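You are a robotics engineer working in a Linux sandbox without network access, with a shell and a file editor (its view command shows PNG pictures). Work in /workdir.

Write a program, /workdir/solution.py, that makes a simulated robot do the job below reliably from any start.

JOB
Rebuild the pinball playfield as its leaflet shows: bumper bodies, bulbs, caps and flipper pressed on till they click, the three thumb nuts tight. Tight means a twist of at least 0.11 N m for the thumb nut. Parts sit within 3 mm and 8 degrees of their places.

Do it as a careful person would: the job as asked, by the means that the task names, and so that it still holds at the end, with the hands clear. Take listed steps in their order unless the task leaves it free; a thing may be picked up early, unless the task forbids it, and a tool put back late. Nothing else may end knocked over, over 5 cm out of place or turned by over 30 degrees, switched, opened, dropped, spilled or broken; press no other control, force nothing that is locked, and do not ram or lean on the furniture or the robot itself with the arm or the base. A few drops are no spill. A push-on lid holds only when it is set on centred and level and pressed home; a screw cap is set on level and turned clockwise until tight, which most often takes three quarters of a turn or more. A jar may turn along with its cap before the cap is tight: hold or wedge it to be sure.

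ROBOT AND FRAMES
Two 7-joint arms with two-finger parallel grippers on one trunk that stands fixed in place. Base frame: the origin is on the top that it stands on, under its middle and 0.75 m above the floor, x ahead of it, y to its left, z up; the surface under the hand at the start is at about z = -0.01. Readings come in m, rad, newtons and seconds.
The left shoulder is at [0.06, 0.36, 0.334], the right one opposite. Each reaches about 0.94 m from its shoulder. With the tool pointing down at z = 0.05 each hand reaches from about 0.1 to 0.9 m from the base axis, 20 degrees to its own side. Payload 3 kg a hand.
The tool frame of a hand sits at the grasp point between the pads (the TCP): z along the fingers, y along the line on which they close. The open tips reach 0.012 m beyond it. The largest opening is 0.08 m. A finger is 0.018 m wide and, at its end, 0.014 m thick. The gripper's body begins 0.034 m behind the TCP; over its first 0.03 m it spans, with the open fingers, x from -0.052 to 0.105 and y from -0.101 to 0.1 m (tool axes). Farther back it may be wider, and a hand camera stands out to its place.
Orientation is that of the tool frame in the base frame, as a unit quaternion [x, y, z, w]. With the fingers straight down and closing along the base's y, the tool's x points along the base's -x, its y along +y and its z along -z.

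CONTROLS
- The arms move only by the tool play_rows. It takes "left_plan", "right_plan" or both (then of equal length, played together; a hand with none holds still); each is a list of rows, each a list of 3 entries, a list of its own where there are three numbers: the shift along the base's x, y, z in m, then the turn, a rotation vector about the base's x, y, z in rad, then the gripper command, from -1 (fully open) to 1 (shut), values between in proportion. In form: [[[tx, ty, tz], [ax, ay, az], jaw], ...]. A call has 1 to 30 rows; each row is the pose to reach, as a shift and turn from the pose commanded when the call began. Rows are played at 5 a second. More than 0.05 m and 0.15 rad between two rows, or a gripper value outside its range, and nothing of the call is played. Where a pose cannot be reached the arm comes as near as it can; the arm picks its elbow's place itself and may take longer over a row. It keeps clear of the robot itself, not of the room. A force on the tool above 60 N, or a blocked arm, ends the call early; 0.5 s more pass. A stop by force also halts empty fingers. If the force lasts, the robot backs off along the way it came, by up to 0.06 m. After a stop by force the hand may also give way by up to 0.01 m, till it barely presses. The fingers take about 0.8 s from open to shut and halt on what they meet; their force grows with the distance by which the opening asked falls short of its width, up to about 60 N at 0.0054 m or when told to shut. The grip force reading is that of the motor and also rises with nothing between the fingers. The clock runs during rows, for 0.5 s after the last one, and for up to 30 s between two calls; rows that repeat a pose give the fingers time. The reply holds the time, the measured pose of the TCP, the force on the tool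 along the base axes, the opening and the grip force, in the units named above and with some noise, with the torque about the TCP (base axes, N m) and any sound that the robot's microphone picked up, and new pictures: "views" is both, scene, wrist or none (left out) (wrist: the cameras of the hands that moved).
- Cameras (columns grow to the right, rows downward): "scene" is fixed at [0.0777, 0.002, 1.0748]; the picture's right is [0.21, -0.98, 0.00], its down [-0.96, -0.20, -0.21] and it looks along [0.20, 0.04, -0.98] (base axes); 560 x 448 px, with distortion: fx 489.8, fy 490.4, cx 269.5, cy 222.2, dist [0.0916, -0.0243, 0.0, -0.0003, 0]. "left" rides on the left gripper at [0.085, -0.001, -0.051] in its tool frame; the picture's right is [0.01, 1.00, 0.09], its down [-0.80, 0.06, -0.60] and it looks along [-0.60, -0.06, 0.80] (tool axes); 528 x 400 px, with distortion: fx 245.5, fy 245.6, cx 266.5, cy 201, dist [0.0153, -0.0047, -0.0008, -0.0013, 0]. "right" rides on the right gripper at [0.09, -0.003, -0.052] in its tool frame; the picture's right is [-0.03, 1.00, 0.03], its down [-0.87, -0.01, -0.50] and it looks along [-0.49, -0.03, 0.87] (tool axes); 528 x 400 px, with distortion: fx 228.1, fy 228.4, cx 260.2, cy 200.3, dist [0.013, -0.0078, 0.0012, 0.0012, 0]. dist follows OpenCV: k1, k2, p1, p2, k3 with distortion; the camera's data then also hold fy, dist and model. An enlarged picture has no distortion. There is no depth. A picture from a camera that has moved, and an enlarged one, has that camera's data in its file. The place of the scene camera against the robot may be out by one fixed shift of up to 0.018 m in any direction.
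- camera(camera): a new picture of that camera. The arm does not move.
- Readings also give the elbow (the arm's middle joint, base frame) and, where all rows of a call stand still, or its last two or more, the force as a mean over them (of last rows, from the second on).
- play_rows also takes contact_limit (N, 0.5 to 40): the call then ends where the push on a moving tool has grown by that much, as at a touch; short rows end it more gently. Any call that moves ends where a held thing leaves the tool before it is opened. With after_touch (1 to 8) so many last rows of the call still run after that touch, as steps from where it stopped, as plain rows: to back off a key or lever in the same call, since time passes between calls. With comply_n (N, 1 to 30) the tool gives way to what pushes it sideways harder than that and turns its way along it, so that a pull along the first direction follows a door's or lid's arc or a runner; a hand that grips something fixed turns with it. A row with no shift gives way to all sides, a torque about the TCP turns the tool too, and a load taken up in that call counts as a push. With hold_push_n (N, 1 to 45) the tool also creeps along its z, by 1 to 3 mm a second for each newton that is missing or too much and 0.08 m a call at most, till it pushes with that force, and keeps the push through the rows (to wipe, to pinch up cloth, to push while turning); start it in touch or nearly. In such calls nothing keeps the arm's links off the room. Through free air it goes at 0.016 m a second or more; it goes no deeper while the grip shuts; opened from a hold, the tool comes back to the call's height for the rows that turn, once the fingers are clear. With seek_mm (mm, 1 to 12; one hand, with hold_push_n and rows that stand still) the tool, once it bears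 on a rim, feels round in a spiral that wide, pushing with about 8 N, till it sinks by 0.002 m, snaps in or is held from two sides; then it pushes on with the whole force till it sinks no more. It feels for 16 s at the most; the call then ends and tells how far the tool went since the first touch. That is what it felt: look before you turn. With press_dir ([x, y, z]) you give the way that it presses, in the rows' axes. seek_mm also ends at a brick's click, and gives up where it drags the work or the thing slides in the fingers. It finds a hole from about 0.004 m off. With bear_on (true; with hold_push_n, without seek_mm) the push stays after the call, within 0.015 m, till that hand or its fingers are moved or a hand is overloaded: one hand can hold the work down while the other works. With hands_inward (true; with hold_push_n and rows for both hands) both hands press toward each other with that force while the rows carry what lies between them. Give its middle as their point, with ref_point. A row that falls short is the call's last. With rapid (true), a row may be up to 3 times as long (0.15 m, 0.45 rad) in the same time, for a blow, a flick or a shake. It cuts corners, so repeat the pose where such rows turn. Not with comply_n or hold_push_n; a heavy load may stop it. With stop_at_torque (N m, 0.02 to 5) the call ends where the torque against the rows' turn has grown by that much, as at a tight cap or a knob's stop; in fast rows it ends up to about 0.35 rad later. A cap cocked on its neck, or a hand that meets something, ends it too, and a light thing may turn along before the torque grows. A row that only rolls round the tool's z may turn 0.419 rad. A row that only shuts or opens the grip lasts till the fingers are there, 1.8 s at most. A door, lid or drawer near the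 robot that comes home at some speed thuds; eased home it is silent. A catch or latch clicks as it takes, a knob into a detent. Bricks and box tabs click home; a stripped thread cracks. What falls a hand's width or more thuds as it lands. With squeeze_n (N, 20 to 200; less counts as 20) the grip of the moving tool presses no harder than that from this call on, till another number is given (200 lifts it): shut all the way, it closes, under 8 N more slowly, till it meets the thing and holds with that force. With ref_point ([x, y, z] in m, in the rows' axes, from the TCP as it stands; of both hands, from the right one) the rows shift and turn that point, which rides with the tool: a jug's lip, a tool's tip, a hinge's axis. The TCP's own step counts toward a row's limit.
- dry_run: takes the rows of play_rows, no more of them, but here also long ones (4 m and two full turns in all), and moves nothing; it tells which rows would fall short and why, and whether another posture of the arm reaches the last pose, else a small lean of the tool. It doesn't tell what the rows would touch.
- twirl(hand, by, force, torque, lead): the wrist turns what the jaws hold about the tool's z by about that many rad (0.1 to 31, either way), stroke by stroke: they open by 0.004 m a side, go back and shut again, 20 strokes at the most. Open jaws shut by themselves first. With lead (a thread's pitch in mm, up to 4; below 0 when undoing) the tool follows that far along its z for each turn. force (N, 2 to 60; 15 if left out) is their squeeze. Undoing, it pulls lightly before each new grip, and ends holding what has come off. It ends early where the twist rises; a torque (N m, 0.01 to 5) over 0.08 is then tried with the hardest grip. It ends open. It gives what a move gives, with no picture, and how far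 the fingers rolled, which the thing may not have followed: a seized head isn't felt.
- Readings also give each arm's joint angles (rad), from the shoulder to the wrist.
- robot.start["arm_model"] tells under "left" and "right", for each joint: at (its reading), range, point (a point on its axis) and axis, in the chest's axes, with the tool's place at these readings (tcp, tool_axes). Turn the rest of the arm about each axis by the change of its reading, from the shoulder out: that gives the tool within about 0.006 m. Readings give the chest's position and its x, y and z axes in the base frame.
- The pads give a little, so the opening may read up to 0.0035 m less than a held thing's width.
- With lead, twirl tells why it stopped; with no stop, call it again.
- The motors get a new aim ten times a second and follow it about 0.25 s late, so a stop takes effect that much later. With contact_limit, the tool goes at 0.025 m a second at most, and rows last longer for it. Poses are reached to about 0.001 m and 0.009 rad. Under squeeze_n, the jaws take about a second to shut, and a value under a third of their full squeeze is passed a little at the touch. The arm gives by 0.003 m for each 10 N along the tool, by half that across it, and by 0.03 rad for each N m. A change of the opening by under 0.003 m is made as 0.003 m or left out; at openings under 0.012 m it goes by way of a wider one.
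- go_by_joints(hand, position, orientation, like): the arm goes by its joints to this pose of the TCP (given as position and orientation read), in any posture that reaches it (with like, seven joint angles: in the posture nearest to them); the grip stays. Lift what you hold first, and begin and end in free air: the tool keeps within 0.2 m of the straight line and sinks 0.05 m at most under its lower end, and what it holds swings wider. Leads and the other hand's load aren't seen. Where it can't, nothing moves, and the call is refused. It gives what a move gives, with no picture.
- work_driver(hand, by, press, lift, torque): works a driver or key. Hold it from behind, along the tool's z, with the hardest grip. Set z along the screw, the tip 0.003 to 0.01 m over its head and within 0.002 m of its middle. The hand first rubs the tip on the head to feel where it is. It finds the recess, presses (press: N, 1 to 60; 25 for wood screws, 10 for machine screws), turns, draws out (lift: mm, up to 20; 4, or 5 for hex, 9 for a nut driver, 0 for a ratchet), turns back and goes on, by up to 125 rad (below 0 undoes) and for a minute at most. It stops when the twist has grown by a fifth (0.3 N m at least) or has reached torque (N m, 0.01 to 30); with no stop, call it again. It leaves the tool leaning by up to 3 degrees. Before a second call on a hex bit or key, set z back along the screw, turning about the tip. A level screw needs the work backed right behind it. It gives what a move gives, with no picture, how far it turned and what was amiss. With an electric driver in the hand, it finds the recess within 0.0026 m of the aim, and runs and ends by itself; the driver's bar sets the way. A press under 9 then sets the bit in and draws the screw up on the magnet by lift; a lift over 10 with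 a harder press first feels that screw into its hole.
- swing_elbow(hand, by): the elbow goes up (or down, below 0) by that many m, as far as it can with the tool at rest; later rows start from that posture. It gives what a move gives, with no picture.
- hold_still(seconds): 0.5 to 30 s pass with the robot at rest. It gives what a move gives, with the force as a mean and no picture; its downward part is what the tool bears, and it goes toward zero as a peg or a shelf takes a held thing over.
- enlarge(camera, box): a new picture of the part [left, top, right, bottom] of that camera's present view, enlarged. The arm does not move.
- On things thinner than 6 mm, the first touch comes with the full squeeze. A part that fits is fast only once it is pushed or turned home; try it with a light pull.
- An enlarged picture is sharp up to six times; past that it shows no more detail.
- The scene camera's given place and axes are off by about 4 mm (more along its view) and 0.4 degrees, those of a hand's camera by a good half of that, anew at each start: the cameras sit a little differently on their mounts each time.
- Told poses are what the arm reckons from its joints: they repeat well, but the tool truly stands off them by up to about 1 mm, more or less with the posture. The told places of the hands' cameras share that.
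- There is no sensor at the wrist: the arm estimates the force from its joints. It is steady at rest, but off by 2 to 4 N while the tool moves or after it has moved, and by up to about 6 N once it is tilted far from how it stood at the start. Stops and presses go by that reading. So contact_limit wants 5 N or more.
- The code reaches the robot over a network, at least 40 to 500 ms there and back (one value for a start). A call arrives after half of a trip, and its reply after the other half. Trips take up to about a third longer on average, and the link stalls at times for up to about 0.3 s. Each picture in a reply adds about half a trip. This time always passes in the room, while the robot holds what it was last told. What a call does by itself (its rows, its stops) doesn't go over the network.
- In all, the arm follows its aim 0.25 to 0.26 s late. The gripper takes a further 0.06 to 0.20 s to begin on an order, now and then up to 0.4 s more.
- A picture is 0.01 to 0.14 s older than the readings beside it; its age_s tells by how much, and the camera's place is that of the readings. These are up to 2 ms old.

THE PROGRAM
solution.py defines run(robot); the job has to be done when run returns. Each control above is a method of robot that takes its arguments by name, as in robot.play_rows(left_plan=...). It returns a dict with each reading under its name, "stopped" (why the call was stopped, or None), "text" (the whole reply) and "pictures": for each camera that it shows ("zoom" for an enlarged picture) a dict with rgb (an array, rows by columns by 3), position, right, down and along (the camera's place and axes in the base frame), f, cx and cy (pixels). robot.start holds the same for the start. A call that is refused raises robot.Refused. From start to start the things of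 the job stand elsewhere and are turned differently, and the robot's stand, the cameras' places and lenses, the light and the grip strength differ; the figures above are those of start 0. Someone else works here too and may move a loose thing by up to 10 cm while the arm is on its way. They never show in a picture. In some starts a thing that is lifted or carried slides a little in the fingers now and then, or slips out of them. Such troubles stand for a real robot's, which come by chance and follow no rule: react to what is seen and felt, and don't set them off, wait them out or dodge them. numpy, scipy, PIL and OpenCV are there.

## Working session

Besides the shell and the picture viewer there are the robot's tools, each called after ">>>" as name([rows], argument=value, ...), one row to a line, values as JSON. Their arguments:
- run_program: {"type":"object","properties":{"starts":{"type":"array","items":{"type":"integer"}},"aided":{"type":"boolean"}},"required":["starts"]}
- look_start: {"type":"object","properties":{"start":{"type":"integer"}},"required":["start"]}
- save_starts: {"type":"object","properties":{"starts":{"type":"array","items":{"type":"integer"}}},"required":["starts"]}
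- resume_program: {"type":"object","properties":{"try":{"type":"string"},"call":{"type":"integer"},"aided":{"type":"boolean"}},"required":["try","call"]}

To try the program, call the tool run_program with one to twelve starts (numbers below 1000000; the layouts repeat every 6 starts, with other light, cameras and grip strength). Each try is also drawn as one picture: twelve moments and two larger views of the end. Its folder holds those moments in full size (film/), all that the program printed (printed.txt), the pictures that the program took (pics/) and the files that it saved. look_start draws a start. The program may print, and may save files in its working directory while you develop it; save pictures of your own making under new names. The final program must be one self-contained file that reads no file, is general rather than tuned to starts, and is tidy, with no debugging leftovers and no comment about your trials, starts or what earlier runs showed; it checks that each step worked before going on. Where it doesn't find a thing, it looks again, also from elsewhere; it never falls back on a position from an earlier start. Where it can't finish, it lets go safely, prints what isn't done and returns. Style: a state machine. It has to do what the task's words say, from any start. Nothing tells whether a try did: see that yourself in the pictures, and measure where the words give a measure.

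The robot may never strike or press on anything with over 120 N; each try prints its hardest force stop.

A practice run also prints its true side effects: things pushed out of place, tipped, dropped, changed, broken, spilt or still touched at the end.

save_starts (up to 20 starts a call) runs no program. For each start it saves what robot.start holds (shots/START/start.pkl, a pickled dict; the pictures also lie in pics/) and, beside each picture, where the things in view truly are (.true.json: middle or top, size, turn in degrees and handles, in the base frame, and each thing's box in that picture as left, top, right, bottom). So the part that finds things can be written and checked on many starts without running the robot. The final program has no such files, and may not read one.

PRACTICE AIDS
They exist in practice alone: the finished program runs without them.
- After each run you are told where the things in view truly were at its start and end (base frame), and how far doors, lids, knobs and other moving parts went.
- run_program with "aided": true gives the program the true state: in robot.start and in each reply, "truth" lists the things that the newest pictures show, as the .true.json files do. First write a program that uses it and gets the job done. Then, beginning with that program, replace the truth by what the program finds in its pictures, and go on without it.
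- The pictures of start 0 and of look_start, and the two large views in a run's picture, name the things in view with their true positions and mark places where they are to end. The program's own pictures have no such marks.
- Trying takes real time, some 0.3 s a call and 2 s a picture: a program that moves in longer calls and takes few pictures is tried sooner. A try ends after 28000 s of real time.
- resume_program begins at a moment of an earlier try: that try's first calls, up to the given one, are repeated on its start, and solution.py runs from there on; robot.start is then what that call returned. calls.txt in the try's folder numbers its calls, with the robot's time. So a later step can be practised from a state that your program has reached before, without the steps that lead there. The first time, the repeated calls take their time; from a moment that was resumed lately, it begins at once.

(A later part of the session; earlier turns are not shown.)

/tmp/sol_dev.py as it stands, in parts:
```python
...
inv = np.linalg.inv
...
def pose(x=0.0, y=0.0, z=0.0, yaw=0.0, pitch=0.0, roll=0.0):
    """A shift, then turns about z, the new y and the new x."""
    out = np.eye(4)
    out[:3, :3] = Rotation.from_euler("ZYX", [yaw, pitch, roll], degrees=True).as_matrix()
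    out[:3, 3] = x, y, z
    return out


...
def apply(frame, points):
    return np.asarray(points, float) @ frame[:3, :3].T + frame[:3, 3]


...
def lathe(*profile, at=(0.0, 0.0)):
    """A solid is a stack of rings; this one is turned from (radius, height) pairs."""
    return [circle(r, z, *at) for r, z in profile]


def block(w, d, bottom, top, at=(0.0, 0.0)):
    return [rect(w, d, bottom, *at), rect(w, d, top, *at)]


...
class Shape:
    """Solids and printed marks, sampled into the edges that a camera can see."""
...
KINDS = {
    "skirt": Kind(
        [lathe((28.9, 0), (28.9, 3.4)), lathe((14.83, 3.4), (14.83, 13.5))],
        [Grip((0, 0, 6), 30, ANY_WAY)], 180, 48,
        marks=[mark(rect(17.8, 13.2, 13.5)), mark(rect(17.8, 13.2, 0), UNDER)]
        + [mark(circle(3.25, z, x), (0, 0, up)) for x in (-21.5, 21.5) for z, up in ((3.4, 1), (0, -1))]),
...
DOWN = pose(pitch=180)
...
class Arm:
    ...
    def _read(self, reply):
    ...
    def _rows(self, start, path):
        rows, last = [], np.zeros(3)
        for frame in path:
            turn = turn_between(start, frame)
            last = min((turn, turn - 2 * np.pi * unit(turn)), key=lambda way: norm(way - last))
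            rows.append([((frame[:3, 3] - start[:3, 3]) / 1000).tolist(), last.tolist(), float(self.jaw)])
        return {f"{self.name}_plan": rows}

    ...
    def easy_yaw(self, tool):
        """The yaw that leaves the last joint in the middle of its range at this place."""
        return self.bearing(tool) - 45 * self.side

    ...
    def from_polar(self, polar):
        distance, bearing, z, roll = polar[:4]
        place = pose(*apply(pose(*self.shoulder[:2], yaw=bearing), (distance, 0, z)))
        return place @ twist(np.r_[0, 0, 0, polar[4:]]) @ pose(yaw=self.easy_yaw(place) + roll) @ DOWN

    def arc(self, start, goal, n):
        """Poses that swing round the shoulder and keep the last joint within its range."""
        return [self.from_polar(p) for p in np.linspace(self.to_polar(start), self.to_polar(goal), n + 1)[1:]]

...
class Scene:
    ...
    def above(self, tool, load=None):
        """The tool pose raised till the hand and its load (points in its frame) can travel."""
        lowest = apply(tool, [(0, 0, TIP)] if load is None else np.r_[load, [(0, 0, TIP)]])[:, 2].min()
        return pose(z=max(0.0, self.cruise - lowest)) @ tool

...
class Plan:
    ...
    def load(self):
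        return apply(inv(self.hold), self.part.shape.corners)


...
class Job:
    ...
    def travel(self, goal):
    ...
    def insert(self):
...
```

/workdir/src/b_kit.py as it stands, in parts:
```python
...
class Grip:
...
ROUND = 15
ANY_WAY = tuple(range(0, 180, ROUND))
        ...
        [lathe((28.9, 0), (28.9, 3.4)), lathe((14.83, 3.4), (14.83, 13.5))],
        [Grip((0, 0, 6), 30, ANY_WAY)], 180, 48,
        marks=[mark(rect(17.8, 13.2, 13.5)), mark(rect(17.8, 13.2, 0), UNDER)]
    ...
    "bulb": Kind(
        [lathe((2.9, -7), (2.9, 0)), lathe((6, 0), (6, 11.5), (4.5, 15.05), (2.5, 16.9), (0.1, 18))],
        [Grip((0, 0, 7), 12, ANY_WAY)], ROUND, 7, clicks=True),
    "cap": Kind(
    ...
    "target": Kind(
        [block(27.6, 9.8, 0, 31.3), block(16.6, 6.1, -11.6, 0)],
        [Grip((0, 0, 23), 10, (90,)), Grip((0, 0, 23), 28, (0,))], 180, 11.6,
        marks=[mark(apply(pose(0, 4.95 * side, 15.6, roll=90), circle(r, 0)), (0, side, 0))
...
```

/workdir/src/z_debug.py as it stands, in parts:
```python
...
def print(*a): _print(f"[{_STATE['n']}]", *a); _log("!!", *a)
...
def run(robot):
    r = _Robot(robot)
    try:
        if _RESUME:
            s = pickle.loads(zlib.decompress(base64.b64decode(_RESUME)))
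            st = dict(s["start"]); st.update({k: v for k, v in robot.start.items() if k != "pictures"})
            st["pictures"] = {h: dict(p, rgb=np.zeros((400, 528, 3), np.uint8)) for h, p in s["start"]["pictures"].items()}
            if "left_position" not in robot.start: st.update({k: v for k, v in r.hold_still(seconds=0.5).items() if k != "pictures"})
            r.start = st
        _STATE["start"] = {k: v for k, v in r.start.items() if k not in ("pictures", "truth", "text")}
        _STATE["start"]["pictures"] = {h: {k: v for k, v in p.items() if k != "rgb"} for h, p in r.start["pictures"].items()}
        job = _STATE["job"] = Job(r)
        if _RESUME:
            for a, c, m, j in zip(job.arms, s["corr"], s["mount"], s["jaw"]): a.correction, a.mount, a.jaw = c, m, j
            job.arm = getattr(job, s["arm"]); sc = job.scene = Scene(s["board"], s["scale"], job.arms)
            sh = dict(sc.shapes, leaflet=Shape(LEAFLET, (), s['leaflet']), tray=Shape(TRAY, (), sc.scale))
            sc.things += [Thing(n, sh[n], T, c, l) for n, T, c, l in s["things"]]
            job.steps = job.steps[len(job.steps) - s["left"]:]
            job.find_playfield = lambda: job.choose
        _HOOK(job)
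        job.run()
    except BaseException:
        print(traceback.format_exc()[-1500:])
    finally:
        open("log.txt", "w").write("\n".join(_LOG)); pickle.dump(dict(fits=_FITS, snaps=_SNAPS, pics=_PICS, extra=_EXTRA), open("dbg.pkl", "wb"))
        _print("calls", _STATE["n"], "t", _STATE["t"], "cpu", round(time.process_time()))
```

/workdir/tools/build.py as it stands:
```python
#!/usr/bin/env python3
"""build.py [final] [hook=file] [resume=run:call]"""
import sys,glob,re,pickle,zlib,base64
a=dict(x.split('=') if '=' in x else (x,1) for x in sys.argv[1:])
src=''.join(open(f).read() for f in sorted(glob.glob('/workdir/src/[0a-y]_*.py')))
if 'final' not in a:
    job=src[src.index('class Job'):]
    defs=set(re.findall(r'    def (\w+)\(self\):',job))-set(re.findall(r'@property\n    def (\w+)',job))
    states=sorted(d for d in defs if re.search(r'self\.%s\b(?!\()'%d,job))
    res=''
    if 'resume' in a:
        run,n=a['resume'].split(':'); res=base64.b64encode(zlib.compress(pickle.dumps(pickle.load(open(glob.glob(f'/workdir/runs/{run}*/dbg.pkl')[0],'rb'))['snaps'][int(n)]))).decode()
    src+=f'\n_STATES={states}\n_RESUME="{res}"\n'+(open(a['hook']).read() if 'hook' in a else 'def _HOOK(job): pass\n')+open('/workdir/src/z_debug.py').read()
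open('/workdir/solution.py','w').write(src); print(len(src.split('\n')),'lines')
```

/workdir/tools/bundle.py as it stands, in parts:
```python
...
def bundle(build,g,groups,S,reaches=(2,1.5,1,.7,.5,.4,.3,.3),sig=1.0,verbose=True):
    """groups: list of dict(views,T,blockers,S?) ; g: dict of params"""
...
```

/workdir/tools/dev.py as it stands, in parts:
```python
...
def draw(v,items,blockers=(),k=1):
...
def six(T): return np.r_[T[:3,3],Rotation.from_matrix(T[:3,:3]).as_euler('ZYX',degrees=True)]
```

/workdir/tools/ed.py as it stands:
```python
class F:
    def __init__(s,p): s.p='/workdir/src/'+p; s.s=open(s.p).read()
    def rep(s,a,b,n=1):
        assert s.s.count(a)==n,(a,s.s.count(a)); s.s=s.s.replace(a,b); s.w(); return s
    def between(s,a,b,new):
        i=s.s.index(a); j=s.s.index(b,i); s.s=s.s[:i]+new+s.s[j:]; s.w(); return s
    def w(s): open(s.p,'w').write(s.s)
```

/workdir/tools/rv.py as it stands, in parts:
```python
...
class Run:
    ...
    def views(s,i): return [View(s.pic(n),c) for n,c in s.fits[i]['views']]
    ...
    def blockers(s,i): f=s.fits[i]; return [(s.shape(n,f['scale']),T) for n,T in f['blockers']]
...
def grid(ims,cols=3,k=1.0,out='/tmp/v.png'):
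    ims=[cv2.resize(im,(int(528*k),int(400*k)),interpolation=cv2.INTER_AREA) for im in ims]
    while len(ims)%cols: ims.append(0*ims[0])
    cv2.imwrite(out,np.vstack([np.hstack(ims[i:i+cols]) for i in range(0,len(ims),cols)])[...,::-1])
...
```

View /tmp/v.png

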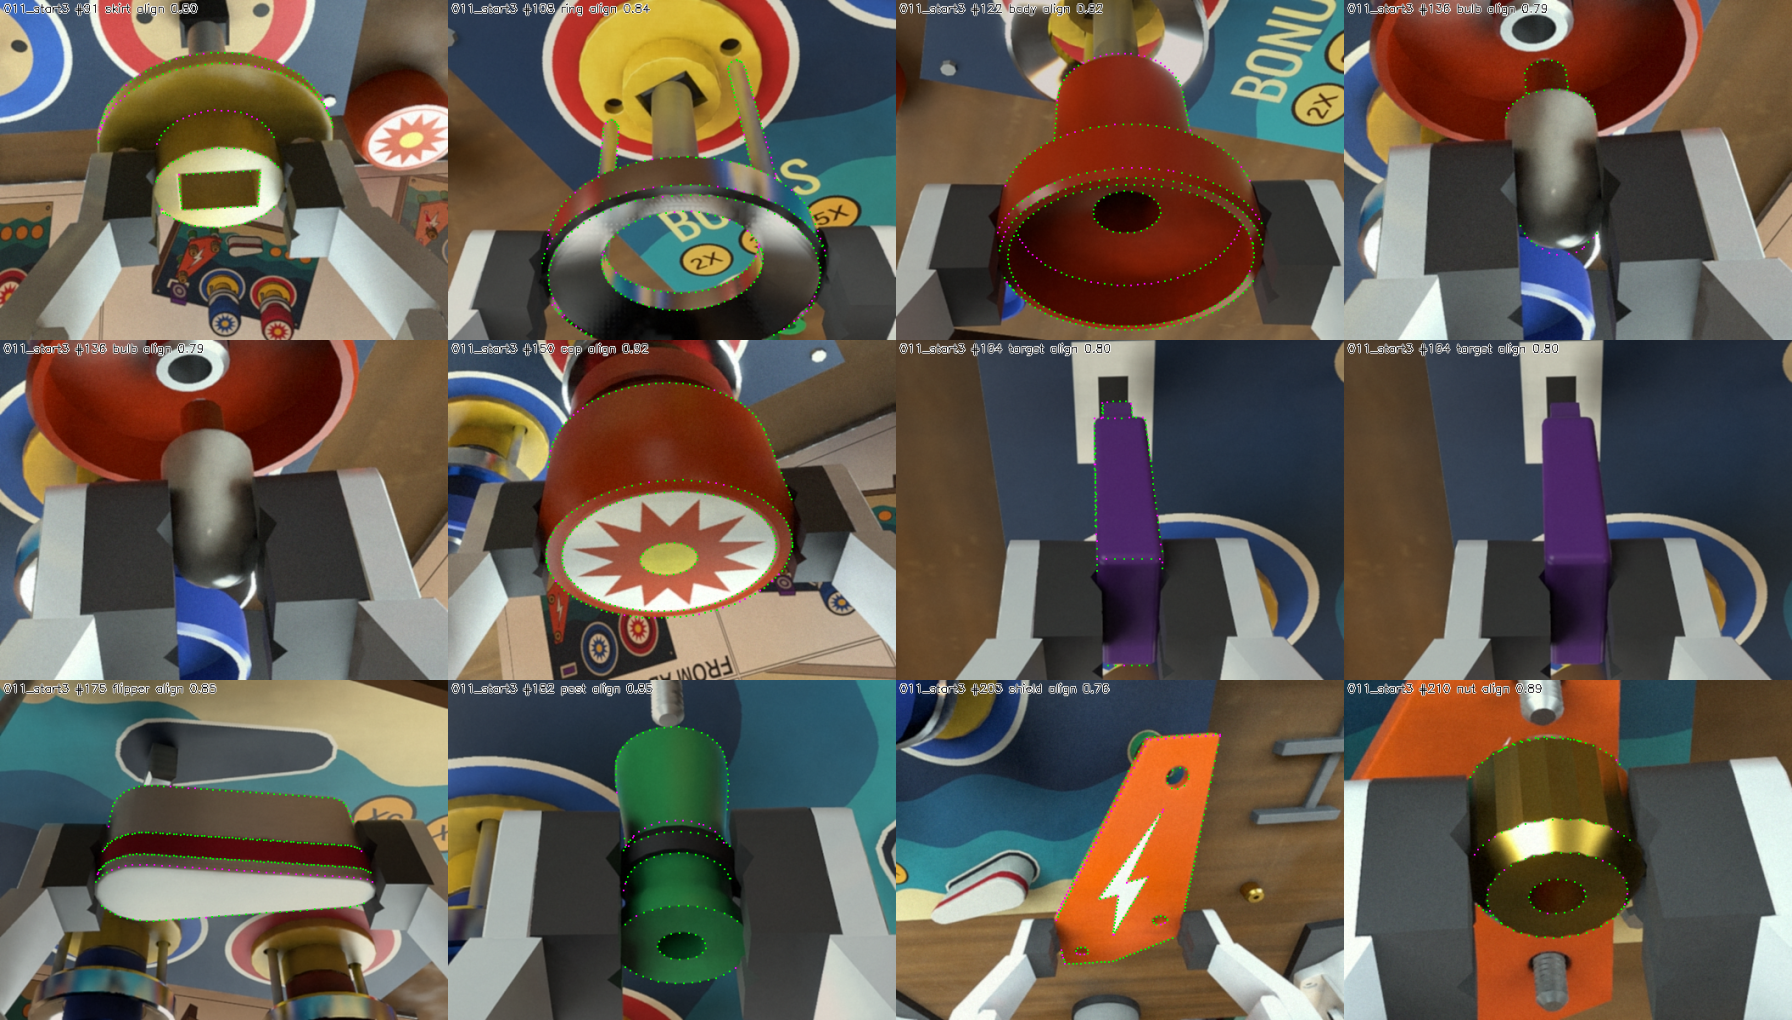

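```bash
cd /workdir/tools && cat > /tmp/b5.py <<'E'
import sys; sys.path.insert(0,'/workdir/tools')
from rv import *
from bundle import bundle
import inspect
def defaults(f): return {k:v.default for k,v in inspect.signature(f).parameters.items()}
def bulb(pr=2.9,pl=9.5,tr=2.2,tl=1,c=.7,h1=11.5,r2=4.5,h2=15.05,r3=2.5,h3=16.9,H=18,R=6):
    return [lathe((tr,-pl),(pr,tl-pl),(pr,0)),lathe((R-c,0),(R,c),(R,h1),(r2,h2),(r3,h3),(.1,H))],[]
def target(tw=16.6,td=6.1,tl=11.6):
    return [block(27.6,9.8,0,31.3),block(tw,td,-tl,0)],KINDS['target'].marks
def ring(tr=1,rl=51.6,tl=2.3,rr=2.3):
    return [KINDS['ring'].solids[0]]+[lathe((tr,-rl),(rr,tl-rl),(rr,0),at=(x,0)) for x in(-21.5,21.5)],[]
Rs=[Run(f'011_start{i}') for i in(0,1,3,4)]
ims=[]
for name in('bulb','target','ring'):
    G=[]
    for R in Rs:
        k=0
        for i,f in enumerate(R.fits):
            if f['name']==name and f['state'] in('carry','align'):
                if f['state']=='carry': T=f['prior']; k+=1
                if k>2 or (R is Rs[3] and name=='bulb' and k>1): continue
                G.append(dict(views=R.views(i),T=T.copy(),T0=T.copy(),S=f['scale'],blockers=R.blockers(i),stiff=[5,5,10,1e5,1e5,1e4]))
    fn=globals()[name]; print(name,len(G),end=' '); p=bundle(fn,defaults(fn),G,1,reaches=(1.5,1.5,1,1,.7,.5,.4,.3,.3),sig=1)
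    for g in G: print('   ',six(inv(g['T0'])@g['T']))
    ims+=[draw(g['views'][0],[(Shape(*fn(**p),g['S']),g['T'])],g['blockers']) for g in (G[:8] if name=='bulb' else G[:2])]
grid(ims,4,.7)
E
python3 /tmp/b5.py
```

```text
bulb 14 support 0.78 med 0.32 {'pr': 2.94, 'pl': 8.64, 'tr': 1.67, 'tl': 1.18, 'c': 0.24, 'h1': 11.37, 'r2': 4.45, 'h2': 15.18, 'r3': 2.25, 'h3': 16.58, 'H': 17.72, 'R': 5.87}
    [-0.08  0.14 -0.09 -0.05  0.09 -0.12]
    [-0.36  0.19 -0.18 -0.07  0.27 -0.08]
    [ 0.82  0.18 -0.36  0.03 -0.31  0.14]
    [ 0.38  0.07 -0.41  0.   -0.23  0.13]
    [-0.31  0.44  0.67  0.11  0.73 -0.79]
    [-0.66  0.48  1.1   0.02  0.61 -0.58]
    [-0.11  0.29 -0.41 -0.15  0.71  0.19]
    [ 0.14  0.59 -0.26 -0.03  0.28  0.13]
    [-0.15  0.34  0.63  0.06  0.05 -0.11]
    [-0.45  0.16  0.23 -0.    0.05 -0.22]
    [ 0.21  0.42 -0.11  0.06 -0.31  0.08]
    [ 0.17  0.62 -0.02 -0.   -0.2   0.05]
    [ 0.94  0.78 -1.05 -0.03 -0.47  0.07]
    [ 0.6   0.86 -0.98 -0.02 -0.3   0.1 ]
target 6 support 0.87 med 0.34 {'tw': 16.23, 'td': 6.11, 'tl': 10.9}
    [-0.16  0.2  -0.06 -0.34 -0.8   0.54]
    [ 0.37 -0.01 -0.02 -0.36 -0.05  0.39]
    [-0.52  0.07  0.39  0.1   0.32  0.3 ]
    [-0.72 -0.16 -0.01  0.81  0.18  0.3 ]
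    [-1.55 -0.02 -0.79  0.1   0.55  0.58]
    [-1.16  0.29 -0.22 -0.67  0.75  0.46]
ring 16 support 0.86 med 0.70 {'tr': 1.07, 'rl': 51.68, 'tl': 2.29, 'rr': 2.27}
    [ 0.45  0.86  0.73  0.3  -0.24  0.17]
    [ 0.55  0.36  0.5   0.12 -0.08  0.16]
    [ 0.13  0.36  0.09 -0.03  0.1  -0.18]
    [ 0.16  0.42  0.38 -0.06  0.13 -0.22]
    [ 0.04 -0.2  -0.66 -8.37 -0.33 -0.14]
    [-0.33 -0.4  -1.03 -8.48 -0.29 -0.17]
    [-0.21  0.4  -0.72  0.02 -0.14  0.48]
    [-0.33  0.69 -0.57  0.05 -0.15  0.3 ]
    [-0.07  0.17  0.4   0.75 -0.22  0.29]
    [0.11 0.19 0.55 0.27 0.06 0.29]
    [ 0.5   0.07 -0.86 -0.27 -0.8   0.45]
    [ 0.25  0.15 -1.3  -0.23 -0.88  0.49]
    [ 0.2   0.36 -0.09  0.02 -0.11 -0.01]
    [ 0.12  0.23 -0.43  0.09 -0.1  -0.03]
    [ 0.07 -0.29  0.27 -0.02  0.06 -0.17]
    [ 0.36  0.1   0.27 -0.01  0.03 -0.13]
```

View /tmp/v.png

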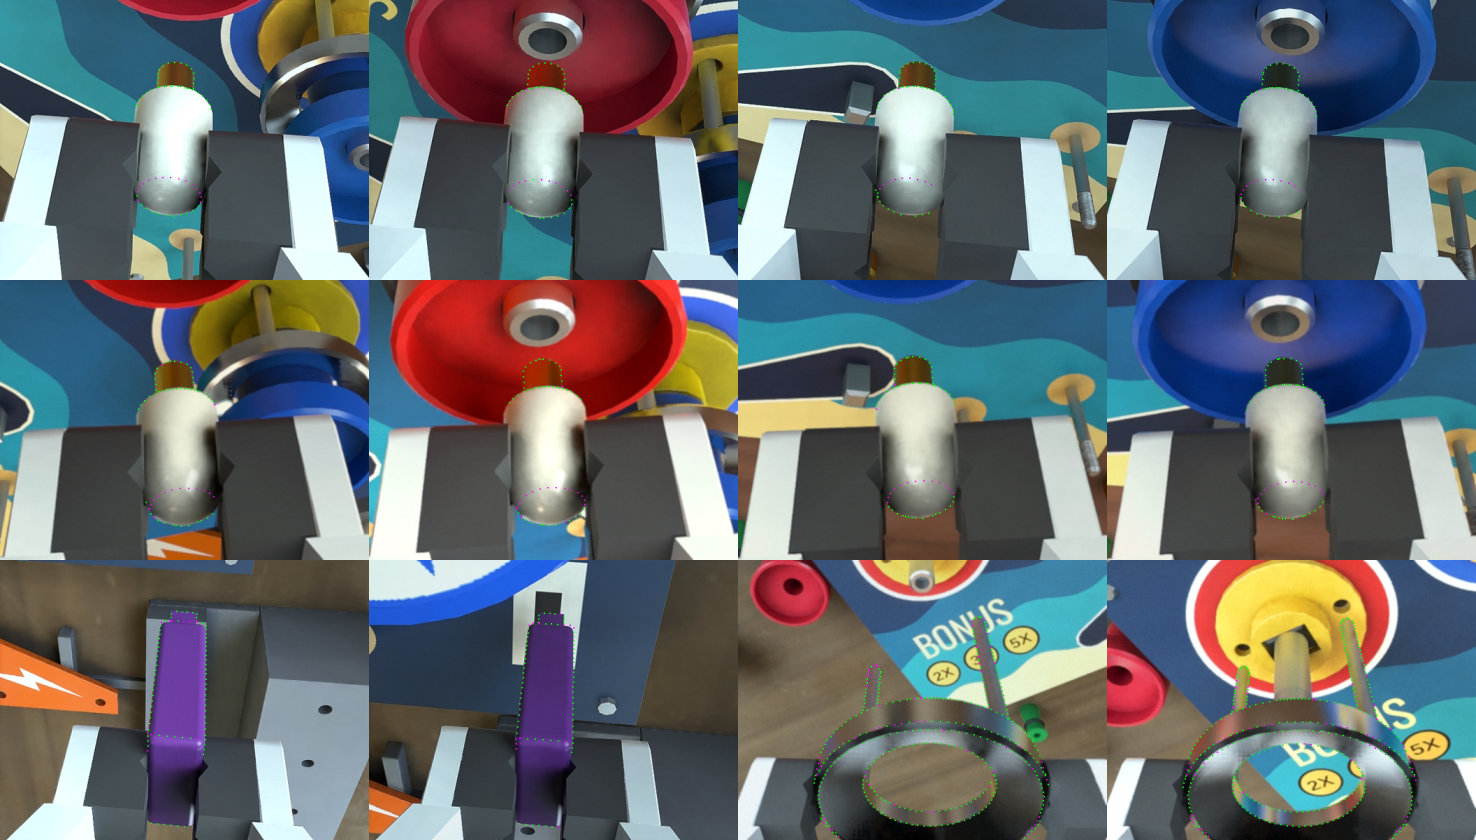

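```bash
cd /workdir && python3 - <<'E'
import sys; sys.path.insert(0,'tools')
from ed import F
F('b_kit.py').rep("[lathe((2.9, -7), (2.9, 0)), lathe((6, 0), (6, 11.5), (4.5, 15.05), (2.5, 16.9), (0.1, 18))],\n        [Grip((0, 0, 7), 12, ANY_WAY)], ROUND, 7,",
 "[lathe((1.7, -8.7), (2.94, -7.5), (2.94, 0)),\n         lathe((5.9, 0), (5.9, 11.4), (5.4, 13.5), (4.4, 15.2), (2.4, 16.9), (0.1, 17.7))],\n        [Grip((0, 0, 7), 12, ANY_WAY)], ROUND, 9,")
F('b_kit.py').rep("block(16.6, 6.1, -11.6, 0)","block(16.2, 6.1, -11, 0)").rep("180, 11.6,","180, 11,")
F('b_kit.py').rep("[Grip((0, 0, 6), 30, ANY_WAY)], 180, 48","[Grip((0, 0, 6), 30, ANY_WAY), Grip((0, 0, 8.5), 30, ANY_WAY)], 180, 48")
E
cat > /tmp/h1.py <<'E'
def _HOOK(job):
    def go():
        L,R=job.left,job.right; sc=job.scene
        job.arm=R; job.travel(sc.above(R.tool)); job.travel(R.from_polar((480,50,160,0,0,0,0)))
        for r,b,z in ((420,25,360),(420,50,420),(420,75,420),(600,50,450),(600,25,550),(420,100,450)):
            job.arm=L; job.travel(L.from_polar((r,b,z,20,0,0,0)))
            out=[]
            for x,y in ((188,357),(160,300),(130,230),(230,400),(260,360)):
                s=''
                for roll in range(-150,151,50):
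                    t=pose(x,y,10); t=t@pose(yaw=R.easy_yaw(t)+roll)@DOWN
                    txt=R.robot.dry_run(**R._rows(R.tool,R.arc(R.tool,sc.above(t),6)+[t]))['text']
                    s+='+' if 'every row' in txt else 'o' if 'other arm' in txt else 'b' if 'body' in txt else '-'
                out.append(s)
            print(r,b,z,L.joints.round(1),out)
    job.find_playfield=go
E
python3 tools/build.py hook=/tmp/h1.py resume=011_start2:125; grep -n "^ *12[456]" runs/011_start2/calls.txt | cut -c1-100
```

```text
1515 lines
124:124 164.6 s play_rows
125:125 164.8 s enlarge
126:126 165.9 s dry_run
```

>>> resume_program(try="runs/011_start2", call=125)

```text
start 2: the program ran to its end; ended at 165 s after 0 calls; force stops 0; side effects: the hand isn't clear of pin skirt0; picture: runs/012_start2/film.png
truly, at the start (base frame, m): bumper skirt middle [0.267, 0.252, 0.006], turned -59.0 degrees; bumper ring middle [0.534, -0.114, 0.034], turned -79.0 degrees; bumper skirt middle [0.188, 0.357, 0.006], turned -146.0 degrees; bumper ring middle [0.551, -0.206, 0.034], turned -79.0 degrees; green post middle [0.152, 0.214, 0.012], turned 69.0 degrees; green post middle [0.184, 0.076, 0.012], turned 74.0 degrees; green post middle [0.141, 0.115, 0.012], turned 96.0 degrees; slingshot shield middle [0.37, -0.163, 0.011], turned -76.0 degrees; purple target middle [0.474, -0.221, 0.028], turned -79.0 degrees; red bumper body middle [0.355, 0.27, 0.019], turned 117.0 degrees; white bulb middle [0.452, -0.102, 0.022], turned 101.0 degrees; red bumper cap middle [0.444, 0.297, 0.01], turned 95.0 degrees; blue bumper body middle [0.339, 0.378, 0.019], turned 91.0 degrees; white bulb middle [0.461, -0.149, 0.022], turned 101.0 degrees; blue bumper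 cap middle [0.443, 0.428, 0.01], turned 77.0 degrees; thumb nut middle [0.233, -0.085, 0.005], turned 126.0 degrees
truly, at the end (base frame, m): bumper skirt middle [0.383, 0.149, 0.047], turned -80.0 degrees; bumper ring middle [0.534, -0.114, 0.034], turned -79.0 degrees; bumper skirt middle [0.188, 0.357, 0.006], turned -146.0 degrees; bumper ring middle [0.551, -0.206, 0.034], turned -79.0 degrees; green post middle [0.152, 0.214, 0.012], turned 69.0 degrees; green post middle [0.184, 0.076, 0.012], turned 74.0 degrees; green post middle [0.141, 0.115, 0.012], turned 96.0 degrees; slingshot shield middle [0.37, -0.163, 0.011], turned -76.0 degrees; purple target middle [0.474, -0.221, 0.028], turned -79.0 degrees; red bumper body middle [0.355, 0.27, 0.019], turned 117.0 degrees; white bulb middle [0.452, -0.102, 0.022], turned 101.0 degrees; red bumper cap middle [0.444, 0.297, 0.01], turned 95.0 degrees; blue bumper body middle [0.339, 0.378, 0.019], turned 91.0 degrees; white bulb middle [0.461, -0.149, 0.022], turned 101.0 degrees; blue bumper cap middle [0.443, 0.428, 0.01], turned 77.0 degrees; thumb nut middle [0.233, -0.085, 0.005], turned 126.0 degrees
[0] Traceback (most recent call last):
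  File "solution.py", line 1500, in run
    job = _STATE["job"] = Job(r)
                          ~~~^^^
  File "solution.py", line 917, in __init__
    self.arms = self.left, self.right = Arm(robot, "left"), Arm(robot, "right")
                                                            ~~~^^^^^^^^^^^^^^^^
  File "solution.py", line 542, in __init__
    box_points((30, x - 18), (-10, 10), (-95, -58), 7),
    ~~~~~~~~~~^^^^^^^^^^^^^^^^^^^^^^^^^^^^^^^^^^^^^^^^
  File "solution.py", line 500, in box_points
    axes = [np.linspace(*span, int(np.ceil((span[1] - span[0]) / spacing)) + 1) for span in (x, y, z)]
            ~~~~~~~~~~~^^^^^^^^^^^^^^^^^^^^^^^^^^^^^^^^^^^^^^^^^^^^^^^^^^^^^^^^
    raise ValueError(
        f"Number of samples, {num}, must be non-negative."
    )
ValueError: Number of samples, -9, must be non-negative.

calls 0 t 0.0 cpu 1
```

```bash
cd /workdir && python3 - <<'E'
import sys; sys.path.insert(0,'tools')
from ed import F
f=F('z_debug.py')
f.rep('''st = dict(s["start"]); st.update({k: v for k, v in robot.start.items() if k != "pictures"})''','st = dict(s["start"])')
f.rep('''            if "left_position" not in robot.start: st.update({k: v for k, v in r.hold_still(seconds=0.5).items() if k != "pictures"})\n''','')
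f.rep('''            for a, c, m, j in zip(job.arms, s["corr"], s["mount"], s["jaw"]): a.correction, a.mount, a.jaw = c, m, j\n''','''            now = r.hold_still(seconds=0.5)\n            for a, c, m, j in zip(job.arms, s["corr"], s["mount"], s["jaw"]): a.correction, a.mount, a.jaw = c, m, j; a._read(now)\n''')
E
python3 tools/build.py hook=/tmp/h1.py resume=011_start2:125
```

```text
1515 lines
```

>>> resume_program(try="runs/011_start2", call=125)

```text
start 2: the program ran to its end; ended at 233 s after 219 calls; force stops 0; side effects: none; picture: runs/013_start2/film.png
truly, at the start (base frame, m): bumper skirt middle [0.267, 0.252, 0.006], turned -59.0 degrees; bumper ring middle [0.534, -0.114, 0.034], turned -79.0 degrees; bumper skirt middle [0.188, 0.357, 0.006], turned -146.0 degrees; bumper ring middle [0.551, -0.206, 0.034], turned -79.0 degrees; green post middle [0.152, 0.214, 0.012], turned 69.0 degrees; green post middle [0.184, 0.076, 0.012], turned 74.0 degrees; green post middle [0.141, 0.115, 0.012], turned 96.0 degrees; slingshot shield middle [0.37, -0.163, 0.011], turned -76.0 degrees; purple target middle [0.474, -0.221, 0.028], turned -79.0 degrees; red bumper body middle [0.355, 0.27, 0.019], turned 117.0 degrees; white bulb middle [0.452, -0.102, 0.022], turned 101.0 degrees; red bumper cap middle [0.444, 0.297, 0.01], turned 95.0 degrees; blue bumper body middle [0.339, 0.378, 0.019], turned 91.0 degrees; white bulb middle [0.461, -0.149, 0.022], turned 101.0 degrees; blue bumper cap middle [0.443, 0.428, 0.01], turned 77.0 degrees; thumb nut middle [0.233, -0.085, 0.005], turned 126.0 degrees
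truly, at the end (base frame, m): bumper skirt middle [0.383, 0.149, 0.047], turned -80.0 degrees; bumper ring middle [0.534, -0.114, 0.034], turned -79.0 degrees; bumper skirt middle [0.188, 0.357, 0.006], turned -146.0 degrees; bumper ring middle [0.551, -0.206, 0.034], turned -79.0 degrees; green post middle [0.152, 0.214, 0.012], turned 69.0 degrees; green post middle [0.184, 0.076, 0.012], turned 74.0 degrees; green post middle [0.141, 0.115, 0.012], turned 96.0 degrees; slingshot shield middle [0.37, -0.163, 0.011], turned -76.0 degrees; purple target middle [0.474, -0.221, 0.028], turned -79.0 degrees; red bumper body middle [0.355, 0.27, 0.019], turned 117.0 degrees; white bulb middle [0.452, -0.102, 0.022], turned 101.0 degrees; red bumper cap middle [0.444, 0.297, 0.01], turned 95.0 degrees; blue bumper body middle [0.339, 0.378, 0.019], turned 91.0 degrees; white bulb middle [0.461, -0.149, 0.022], turned 101.0 degrees; blue bumper cap middle [0.443, 0.428, 0.01], turned 77.0 degrees; thumb nut middle [0.233, -0.085, 0.005], turned 126.0 degrees
[39] 420 25 360 [-0.7 -0.4  0.3  2.4  0.1  1.1 -0.5] ['ooooooo', 'ooooooo', 'ooooooo', 'ooooooo', 'ooooooo']
[75] 420 50 420 [-0.9 -0.4  0.   2.3  0.   1.3 -0.5] ['ooooooo', 'ooooooo', 'ooooooo', 'ooooooo', 'ooooooo']
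[111] 420 75 420 [-1.1 -0.4 -0.1  2.3 -0.1  1.3 -0.4] ['ooooooo', 'ooooooo', 'ooooooo', 'ooooooo', 'ooooooo']
[147] 600 50 450 [-0.9  0.1  0.   1.6 -0.   1.4 -0.4] ['ooooooo', 'ooooooo', 'ooooooo', 'ooooooo', 'ooooooo']
[183] 600 25 550 [-0.6  0.2  0.2  1.3 -0.   1.7 -0.4] ['ooooooo', 'ooooooo', 'ooooooo', 'ooooooo', 'ooooooo']
[219] 420 100 450 [-1.3 -0.5 -0.3  2.2 -0.1  1.4 -0.3] ['ooooooo', 'ooooooo', 'ooooooo', 'ooooooo', 'ooooooo']
calls 219 t 225.0 cpu 2
```

```bash
cd /workdir && python3 - <<'E'
import pickle
o=pickle.load(open('runs/007_start2/reach.pkl','rb'))
from collections import defaultdict
d=defaultdict(str)
for (x,y,yaw),t in o.items(): d[x,y]+='+' if 'every row' in t else 'o' if 'other arm' in t else 'b' if 'body' in t else 's' if 'itself' in t else 'j' if 'joint' in t else '-'
for y in sorted({y for x,y in d}): print(y,[(x,d[x,y]) for x,yy in d if yy==y])
E
grep " dry " runs/013_start2/log.txt | sed -n '71,105p' | sed 's/right hand would fall short//; s/the arm would meet the other arm; //; s/another posture of the arm reaches the last pose/ALT/' | cut -c1-150; for i in 0 1 2 3 4; do grep -h "plan " runs/011_start$i/log.txt | sed -n '1,2p' | tr -s ' '; done
```

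```text
-0.36 [(0.19, 'ooooooo'), (0.23, 'oo+o++b'), (0.27, '+b+++++'), (0.33, '+++++++')]
-0.28 [(0.19, 'obobbbo'), (0.23, 'obbb++b'), (0.27, '+++++++'), (0.33, '+++++++')]
-0.2 [(0.19, 'b+b++++'), (0.23, '+++++++'), (0.27, '+++++++'), (0.33, '+++++++')]
-0.08 [(0.11, 'b+b+b++'), (0.14, '+++++++'), (0.17, '+++++++'), (0.2, '+++++++'), (0.25, '+++++++')]
0 [(0.11, 'jb+b+++'), (0.14, 'bb+b+++'), (0.17, '+++++++'), (0.2, '+++++++'), (0.25, '+++++++')]
0.06 [(0.11, 'b+bb++b'), (0.14, '+++++++'), (0.17, '+++++++'), (0.2, '+++++++'), (0.25, '+++++++')]
0.12 [(0.15, 'jjjjjjj'), (0.19, '++++++j'), (0.23, '++++++j'), (0.27, '+++++++'), (0.31, '+++++++'), (0.35, '+++++++')]
0.18 [(0.15, 'jjjjjjj'), (0.19, 'jjjjjjj'), (0.23, 'jjjjjjj'), (0.27, '++++++b'), (0.31, '+++++++'), (0.35, '+++++++')]
0.24 [(0.15, 'jjjjjjj'), (0.19, 'jjjjjjj'), (0.23, 'jjjjjjj'), (0.27, 'jjjjjjb'), (0.31, '+++++jb'), (0.35, '+++++++')]
0.3 [(0.15, 'jjjjjjj'), (0.19, 'jjjjjjj'), (0.23, 'jjjjjjj'), (0.27, 'bbjjjbj'), (0.31, 'bjjjjjb'), (0.35, '++++++j')]
0.36 [(0.15, 'jjjjjjj'), (0.19, 'bjbjjjb'), (0.23, 'bbjjjbb'), (0.27, 'jbjjjbj'), (0.31, 'bbbbbjb'), (0.35, '+++++jj')]
0.42 [(0.15, 'jjjjjjj'), (0.19, 'bjjjjjb'), (0.23, 'bbjjjbb'), (0.27, 'bbbbbbj'), (0.31, 'bbbbbjb'), (0.35, '++++++b')]
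 77 dry : row 5, 6, 7 (row 5: short by 0.012 m and 0.052 rad; no clear posture reaches the last pose from here)
 78 dry : row 5, 6, 7 (row 5: short by 0.012 m and 0.035 rad; no clear posture reaches the last pose from here)
 79 dry : row 5, 6, 7 (row 5: short by 0.012 m and 0.017 rad; no clear posture reaches the last pose from here)
 80 dry : row 5, 6, 7 (row 5: short by 0.012 m and 0.017 rad; no clear posture reaches the last pose from here)
 81 dry : row 5, 6, 7 (row 5: short by 0.012 m and 0.035 rad; no clear posture reaches the last pose from here)
 82 dry : row 5, 6, 7 (row 5: short by 0.012 m and 0.07 rad; no clear posture reaches the last pose from here)
 83 dry : row 5, 6, 7 (row 5: short by 0.009 m and 0.07 rad; no clear posture reaches the last pose from here)
 84 dry : row 5, 6, 7 (row 5: short by 0.015 m and 0.087 rad; no clear posture reaches the last pose from here)
 85 dry : row 5, 6, 7 (row 5: short by 0.013 m and 0.035 rad; no clear posture reaches the last pose from here)
 86 dry : row 5, 6, 7 (row 5: short by 0.013 m and 0.017 rad; no clear posture reaches the last pose from here)
 87 dry : row 5, 6, 7 (row 5: short by 0.013 m and 0.017 rad; no clear posture reaches the last pose from here)
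 88 dry : row 5, 6, 7 (row 5: short by 0.013 m and 0.052 rad; no clear posture reaches the last pose from here)
 89 dry : row 5, 6, 7 (row 5: short by 0.015 m and 0.087 rad; no clear posture reaches the last pose from here)
 90 dry : row 5, 6, 7 (row 5: short by 0.014 m and 0.122 rad; no clear posture reaches the last pose from here)
 91 dry : row 6, 7 (row 6: short by 0.045 m and 0.262 rad; no clear posture reaches the last pose from here; it does with the tool turned by [0.489
 92 dry : row 6, 7 (row 6: short by 0.044 m and 0.157 rad; no clear posture reaches the last pose from here)
 93 dry : row 6, 7 (row 6: short by 0.044 m and 0.035 rad; no clear posture reaches the last pose from here; it does with the tool turned by [0.227
 94 dry : row 6, 7 (row 6: short by 0.044 m and 0.07 rad; no clear posture reaches the last pose from here; it does with the tool turned by [0.209,
 95 dry : row 6, 7 (row 6: short by 0.044 m and 0.175 rad; no clear posture reaches the last pose from here)
 96 dry : row 6, 7 (row 6: short by 0.044 m and 0.279 rad; no clear posture reaches the last pose from here)
 97 dry : row 6, 7 (row 6: short by 0.043 m and 0.384 rad; no clear posture reaches the last pose from here)
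 98 dry : row 5, 6, 7 (row 5: short by 0.017 m and 0.087 rad; no clear posture reaches the last pose from here)
 99 dry : row 5, 6, 7 (row 5: short by 0.019 m and 0.052 rad; no clear posture reaches the last pose from here)
 100 dry : row 5, 6, 7 (row 5: short by 0.009 m and 0.0 rad; no clear posture reaches the last pose from here)
 101 dry : row 5, 6, 7 (row 5: short by 0.009 m and 0.017 rad; no clear posture reaches the last pose from here)
 102 dry : row 5, 6, 7 (row 5: short by 0.009 m and 0.035 rad; no clear posture reaches the last pose from here; it does with the tool turned by [0.
 103 dry : row 5, 6, 7 (row 5: short by 0.008 m and 0.035 rad; ALT)
 104 dry : row 5, 6, 7 (row 5: short by 0.009 m and 0.07 rad; no clear posture reaches the last pose from here)
 105 dry : row 6, 7 (row 6: short by 0.045 m and 0.244 rad; ALT)
 106 dry : row 6, 7 (row 6: short by 0.045 m and 0.14 rad; no clear posture reaches the last pose from here; it does with the tool turned by [0.105,
 107 dry : row 6, 7 (row 6: short by 0.046 m and 0.052 rad; ALT)
 108 dry : row 6, 7 (row 6: short by 0.046 m and 0.052 rad; ALT)
 109 dry : row 6, 7 (row 6: short by 0.034 m and 0.105 rad; ALT)
 110 dry : row 6, 7 (row 6: short by 0.034 m and 0.175 rad; ALT)
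 111 dry : row 6, 7 (row 6: short by 0.034 m and 0.244 rad; no clear posture reaches the last pose from here; it does with the tool turned by [0.192
 plan 2.3 right mounts [ 359.15 244.58 7.8 -169.58 -0.09 -0.08] [439.17 114.34 46.35 176.84 -0. 0. ] cpu 0.2
 plan 4.4 right mounts [301.17 359.37 7.91 131.37 0.01 0.04] [443.86 26.08 46.35 176.84 -0. 0. ] cpu 0.1
 plan 1.5 right mounts [349.42 253.61 11.07 11.82 0.1 -0.04] [411.01 110.21 48.75 -3.69 -0. -0. ] cpu 0.2
 plan 3.8 right mounts [305.83 342.95 11.17 -5.94 0.08 -0.06] [414.8 23.96 48.75 11.31 -0. 0. ] cpu 0.1
 plan 9.3 right mounts [267.29 252.55 16.01 61.46 0.14 0.12] [383.25 149.93 58.46 40.63 0. 0. ] cpu 0.2
 plan 1.6 left mounts [385.06 201.39 9.36 12.05 0.05 0.02] [449.68 69.29 48.99 -9.77 -0. -0. ] cpu 0.2
 plan 4.5 right mounts [334.08 341.96 9.5 146.75 -0.07 0.03] [444.03 -21.39 48.99 170.23 -0. 0. ] cpu 0.1
 plan 1.8 right mounts [331.07 252.13 9.03 26.64 0.12 -0.06] [414.82 128.85 49.35 -1.41 0. 0. ] cpu 0.1
 plan 8.4 left SETDOWN [296.32 396.52 11.54 -5.85 20.15 -0.03] [ 186.21 -151.57 11.76 -91.41 20. 0. ] cpu 0.9
```

```bash
cd /workdir && grep -n "fit#.*skirt\|fit#.*post" runs/011_start2/log.txt | head -12 | cut -c1-90; grep "fit#.*nut\|fit#.*shield" runs/011_start5/log.txt | cut -c1-90;  grep "fit#.*shield" runs/011_start1/log.txt | cut -c1-90; ls runs/007_start2; python3 - <<'E'
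import cv2,numpy as np,glob
a=[cv2.imread(f) for n in('trunk1','trunk2','base1') for f in glob.glob(f'/workdir/runs/007_start2/*{n}*.png')]
a=a or [cv2.imread(f) for f in sorted(glob.glob('/workdir/runs/007_start2/pics/*right.png'))[1:4]]
a.append(cv2.resize(cv2.imread(glob.glob('/workdir/runs/011_start2/film/11*')[0]),(528,400)))
cv2.imwrite('/tmp/v.png',np.vstack([np.hstack(a[:2]),np.hstack(a[2:4])]))
E
```

```text
148:    fit#61 post 0.99 [183.73  76.39  -1.81 -78.11   0.03   0.07] d [-0.85  0.84 -0.04 
150:    fit#62 post 0.98 [141.42 115.7   -1.8  -78.91   0.02   0.03] d [ 0.17  0.12 -0.03 
152:    fit#63 post 0.21 [141.01 113.06  -1.8  -78.79  -0.1    0.03] d [-0.22  0.42 -0.03 
159:    fit#65 skirt 0.90 [267.23 252.53  -2.28 -58.54   0.03  -0.18] d [-0.39 -0.44 -0.52
161:    fit#66 skirt 0.12 [186.3  338.85  -1.71  64.65  -0.02  -0.01] d [-0.11  0.23  0.05
163:    fit#67 post 0.97 [152.16 214.28  -1.89 -77.81  -0.05   0.07] d [-0.01  0.15 -0.12 
168:    fit#68 skirt 0.92 [187.88 357.52  -2.    34.19   0.    -0.04] d [ 2.03 -0.75 -0.23
192:    fit#76 skirt 0.94 [266.67 253.09  -2.13 -58.56  -0.    -0.13] d [ 0.39  0.06  0.15
195:    fit#77 skirt 0.86 [266.55 253.    -1.52 -58.43   0.    -0.11] d [-0.9  -1.53  0.61
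196:    fit#78 skirt 0.89 [266.49 252.83  -1.41 -58.52   0.    -0.19] d [-0.05 -0.16  0.12
205:    fit#79 skirt 0.85 [ -0.33   0.2   18.51 -59.89   0.05 179.65] d [ 0.2   0.18 -0.3 
210:    fit#80 skirt 0.89 [ -0.7   -0.33  18.13 -60.27   0.14 179.7 ] d [-0.37 -0.51 -0.38
    fit#27 shield 0.36 [ 302.53 -201.15    2.46  -89.29   -2.1     5.46] d [-9.65  0.13  1
    fit#28 shield 0.21 [ 354.42 -184.95  -11.23   91.18  -10.09    3.82] d [-1.24  2.86 -1
    fit#29 shield 0.15 [ 444.14 -132.77   -2.88   97.63   -2.78   -6.47] d [-3.74 -0.84  1
    fit#30 shield 0.00 [ 370.4  -102.72   -0.12  113.71  -12.63  -15.04] d [  0.47  -0.41 
    fit#31 shield 0.21 [ 412.31 -127.05    7.36  104.22    8.28   -4.57] d [ 8.46 -3.35  6
    fit#32 shield 0.11 [ 458.36 -163.42   -1.54  167.92    1.83   10.86] d [  0.45  -0.12 
    fit#33 nut 0.06 [ 346.99 -139.34   -9.88  -95.77   -0.03    0.04] d [ 0.28 -1.31 -0.01
    fit#34 nut 0.14 [ 414.54 -124.46   -9.89  -90.23    0.14   -0.01] d [-0.54 -0.65 -0.02
    fit#35 nut 0.06 [ 355.89 -119.31   -9.87  -90.19   -0.      0.01] d [ 1.15  0.14  0.  
    fit#36 nut 0.04 [ 361.48 -119.74   -9.87  -93.59   -0.      0.  ] d [-0.16  0.57  0.  
    fit#37 nut 0.07 [ 380.17 -121.25   -9.87  -93.62    0.05   -0.02] d [ 0.39  0.31 -0.  
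    fit#38 nut 0.03 [ 396.96 -119.78   -9.89  -94.9    -0.     -0.02] d [-1.79 -0.96 -0.02
    fit#50 shield 0.89 [ 303.63 -202.5    -1.2   -89.33   -2.44    9.77] d [-2.16  1.94  8
    fit#58 nut 0.91 [215.09 -71.45  -9.89 -93.37   0.08  -0.05] d [ 0.48 -0.84 -0.02  0.08
    fit#59 nut 0.93 [261.93 -79.94  -9.91 -93.6   -0.11  -0.08] d [-0.21  0.05 -0.04 -0.1 
    fit#60 nut 0.94 [132.86 -68.59  -9.91 -95.49  -0.06  -0.08] d [ 0.15  0.11 -0.04 -0.06
    fit#22 shield 0.95 [ 313.74 -134.41   -0.73 -102.03  -10.18    1.47] d [  0.65   0.83 
calls.txt
film
film.png
log.pkl
pics
printed.txt
reach.pkl
solution.py
```

View /tmp/v.png

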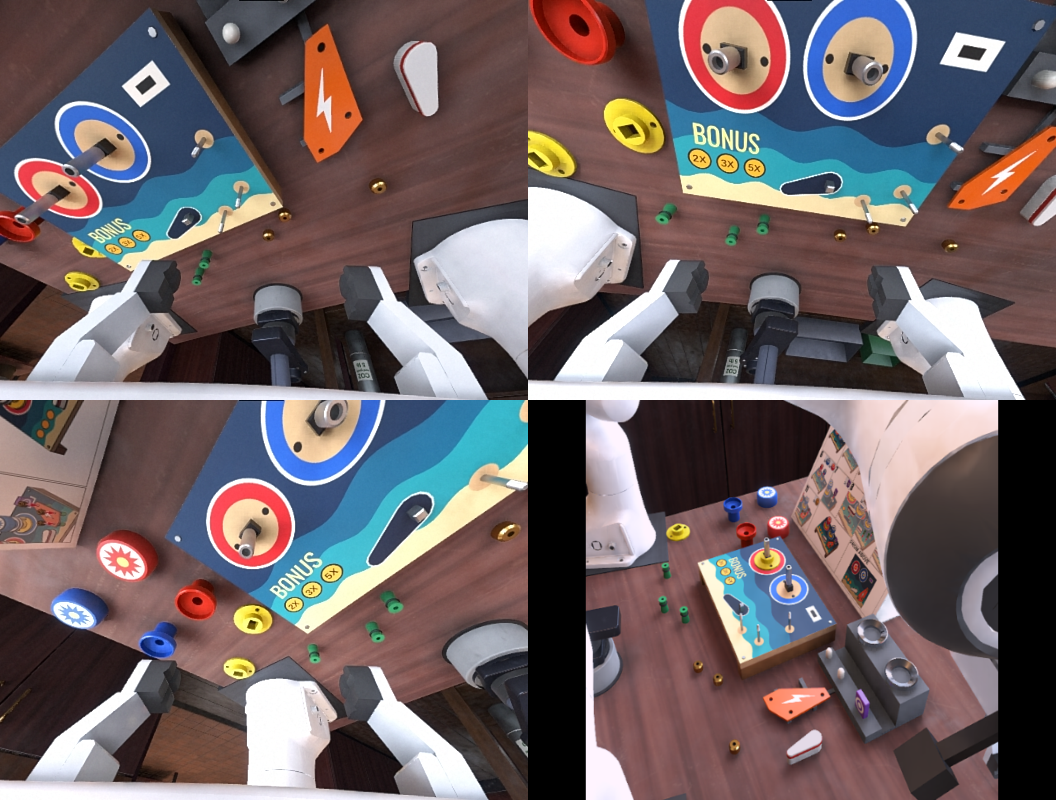

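```bash
cd /workdir/tools && python3 - <<'E'
from rv import *
from collections import defaultdict
d=defaultdict(list)
for i in range(6):
    R=Run(f'011_start{i}'); s=R.snaps[min(R.snaps)]; row=defaultdict(list)
    for n,T,c,l in s['things']:
        if n in('ring','bulb','target','leaflet'): continue
        x=six(inv(s['board'])@T); row[n+(c[0] if n in('body','cap') else '')].append(tuple(int(v) for v in x[[0,1,3] if n in('shield','flipper') else [0,1]]))
    if i==3: row['nut'].append(tuple(int(v) for v in apply(inv(s['board']),(275,-61,0))[:2]))
    for k,v in row.items(): d[k].append(sorted(v))
for k,v in d.items(): print(k,str(v).replace(' ',''))
E
```

```text
tray [[(255,65)],[(254,65)],[(255,65)],[(254,65)],[(255,64)],[(255,66)]]
shield [[(226,-17,0)],[(180,-42,-8)],[(225,-26,3)],[(225,-19,0)],[(225,-20,0)],[(222,-65,4)]]
flipper [[(206,-104,62)],[(360,10,67)],[(309,-31,74)],[(338,1,48)],[(299,-98,90)],[(368,-39,69)]]
nut [[(65,-221),(125,-143),(288,-80)],[(54,-234),(64,-117),(176,-152)],[(81,-173),(124,-146),(254,-159)],[(33,-205),(84,-108),(218,-126)],[(44,-131),(115,-169),(203,-100)],[(97,-163),(101,-245),(102,-116)]]
post [[(-123,-232),(-81,-150),(-6,-188)],[(-256,-151),(-151,-170),(-8,-222)],[(-184,-171),(-89,-199),(-43,-165)],[(-134,-184),(-107,-142),(-45,-173)],[(-225,-142),(-50,-152),(-49,-226)],[(-225,-200),(-156,-166),(-121,-218)]]
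skirt [[(-308,-111),(-197,-46)],[(-295,-80),(-209,-31)],[(-318,-109),(-200,-51)],[(-322,-118),(-192,-44)],[(-339,-84),(-196,-44)],[(-307,-153),(-196,-60)]]
bodyr [[(-155,48)],[(-179,48)],[(-201,38)],[(-211,54)],[(-181,39)],[(-219,43)]]
bodyb [[(-255,33)],[(-295,48)],[(-311,42)],[(-280,55)],[(-305,51)],[(-304,41)]]
capr [[(-157,135)],[(-202,137)],[(-212,131)],[(-178,138)],[(-217,114)],[(-197,126)]]
capb [[(-295,221)],[(-312,200)],[(-341,154)],[(-325,153)],[(-332,149)],[(-314,127)]]
```

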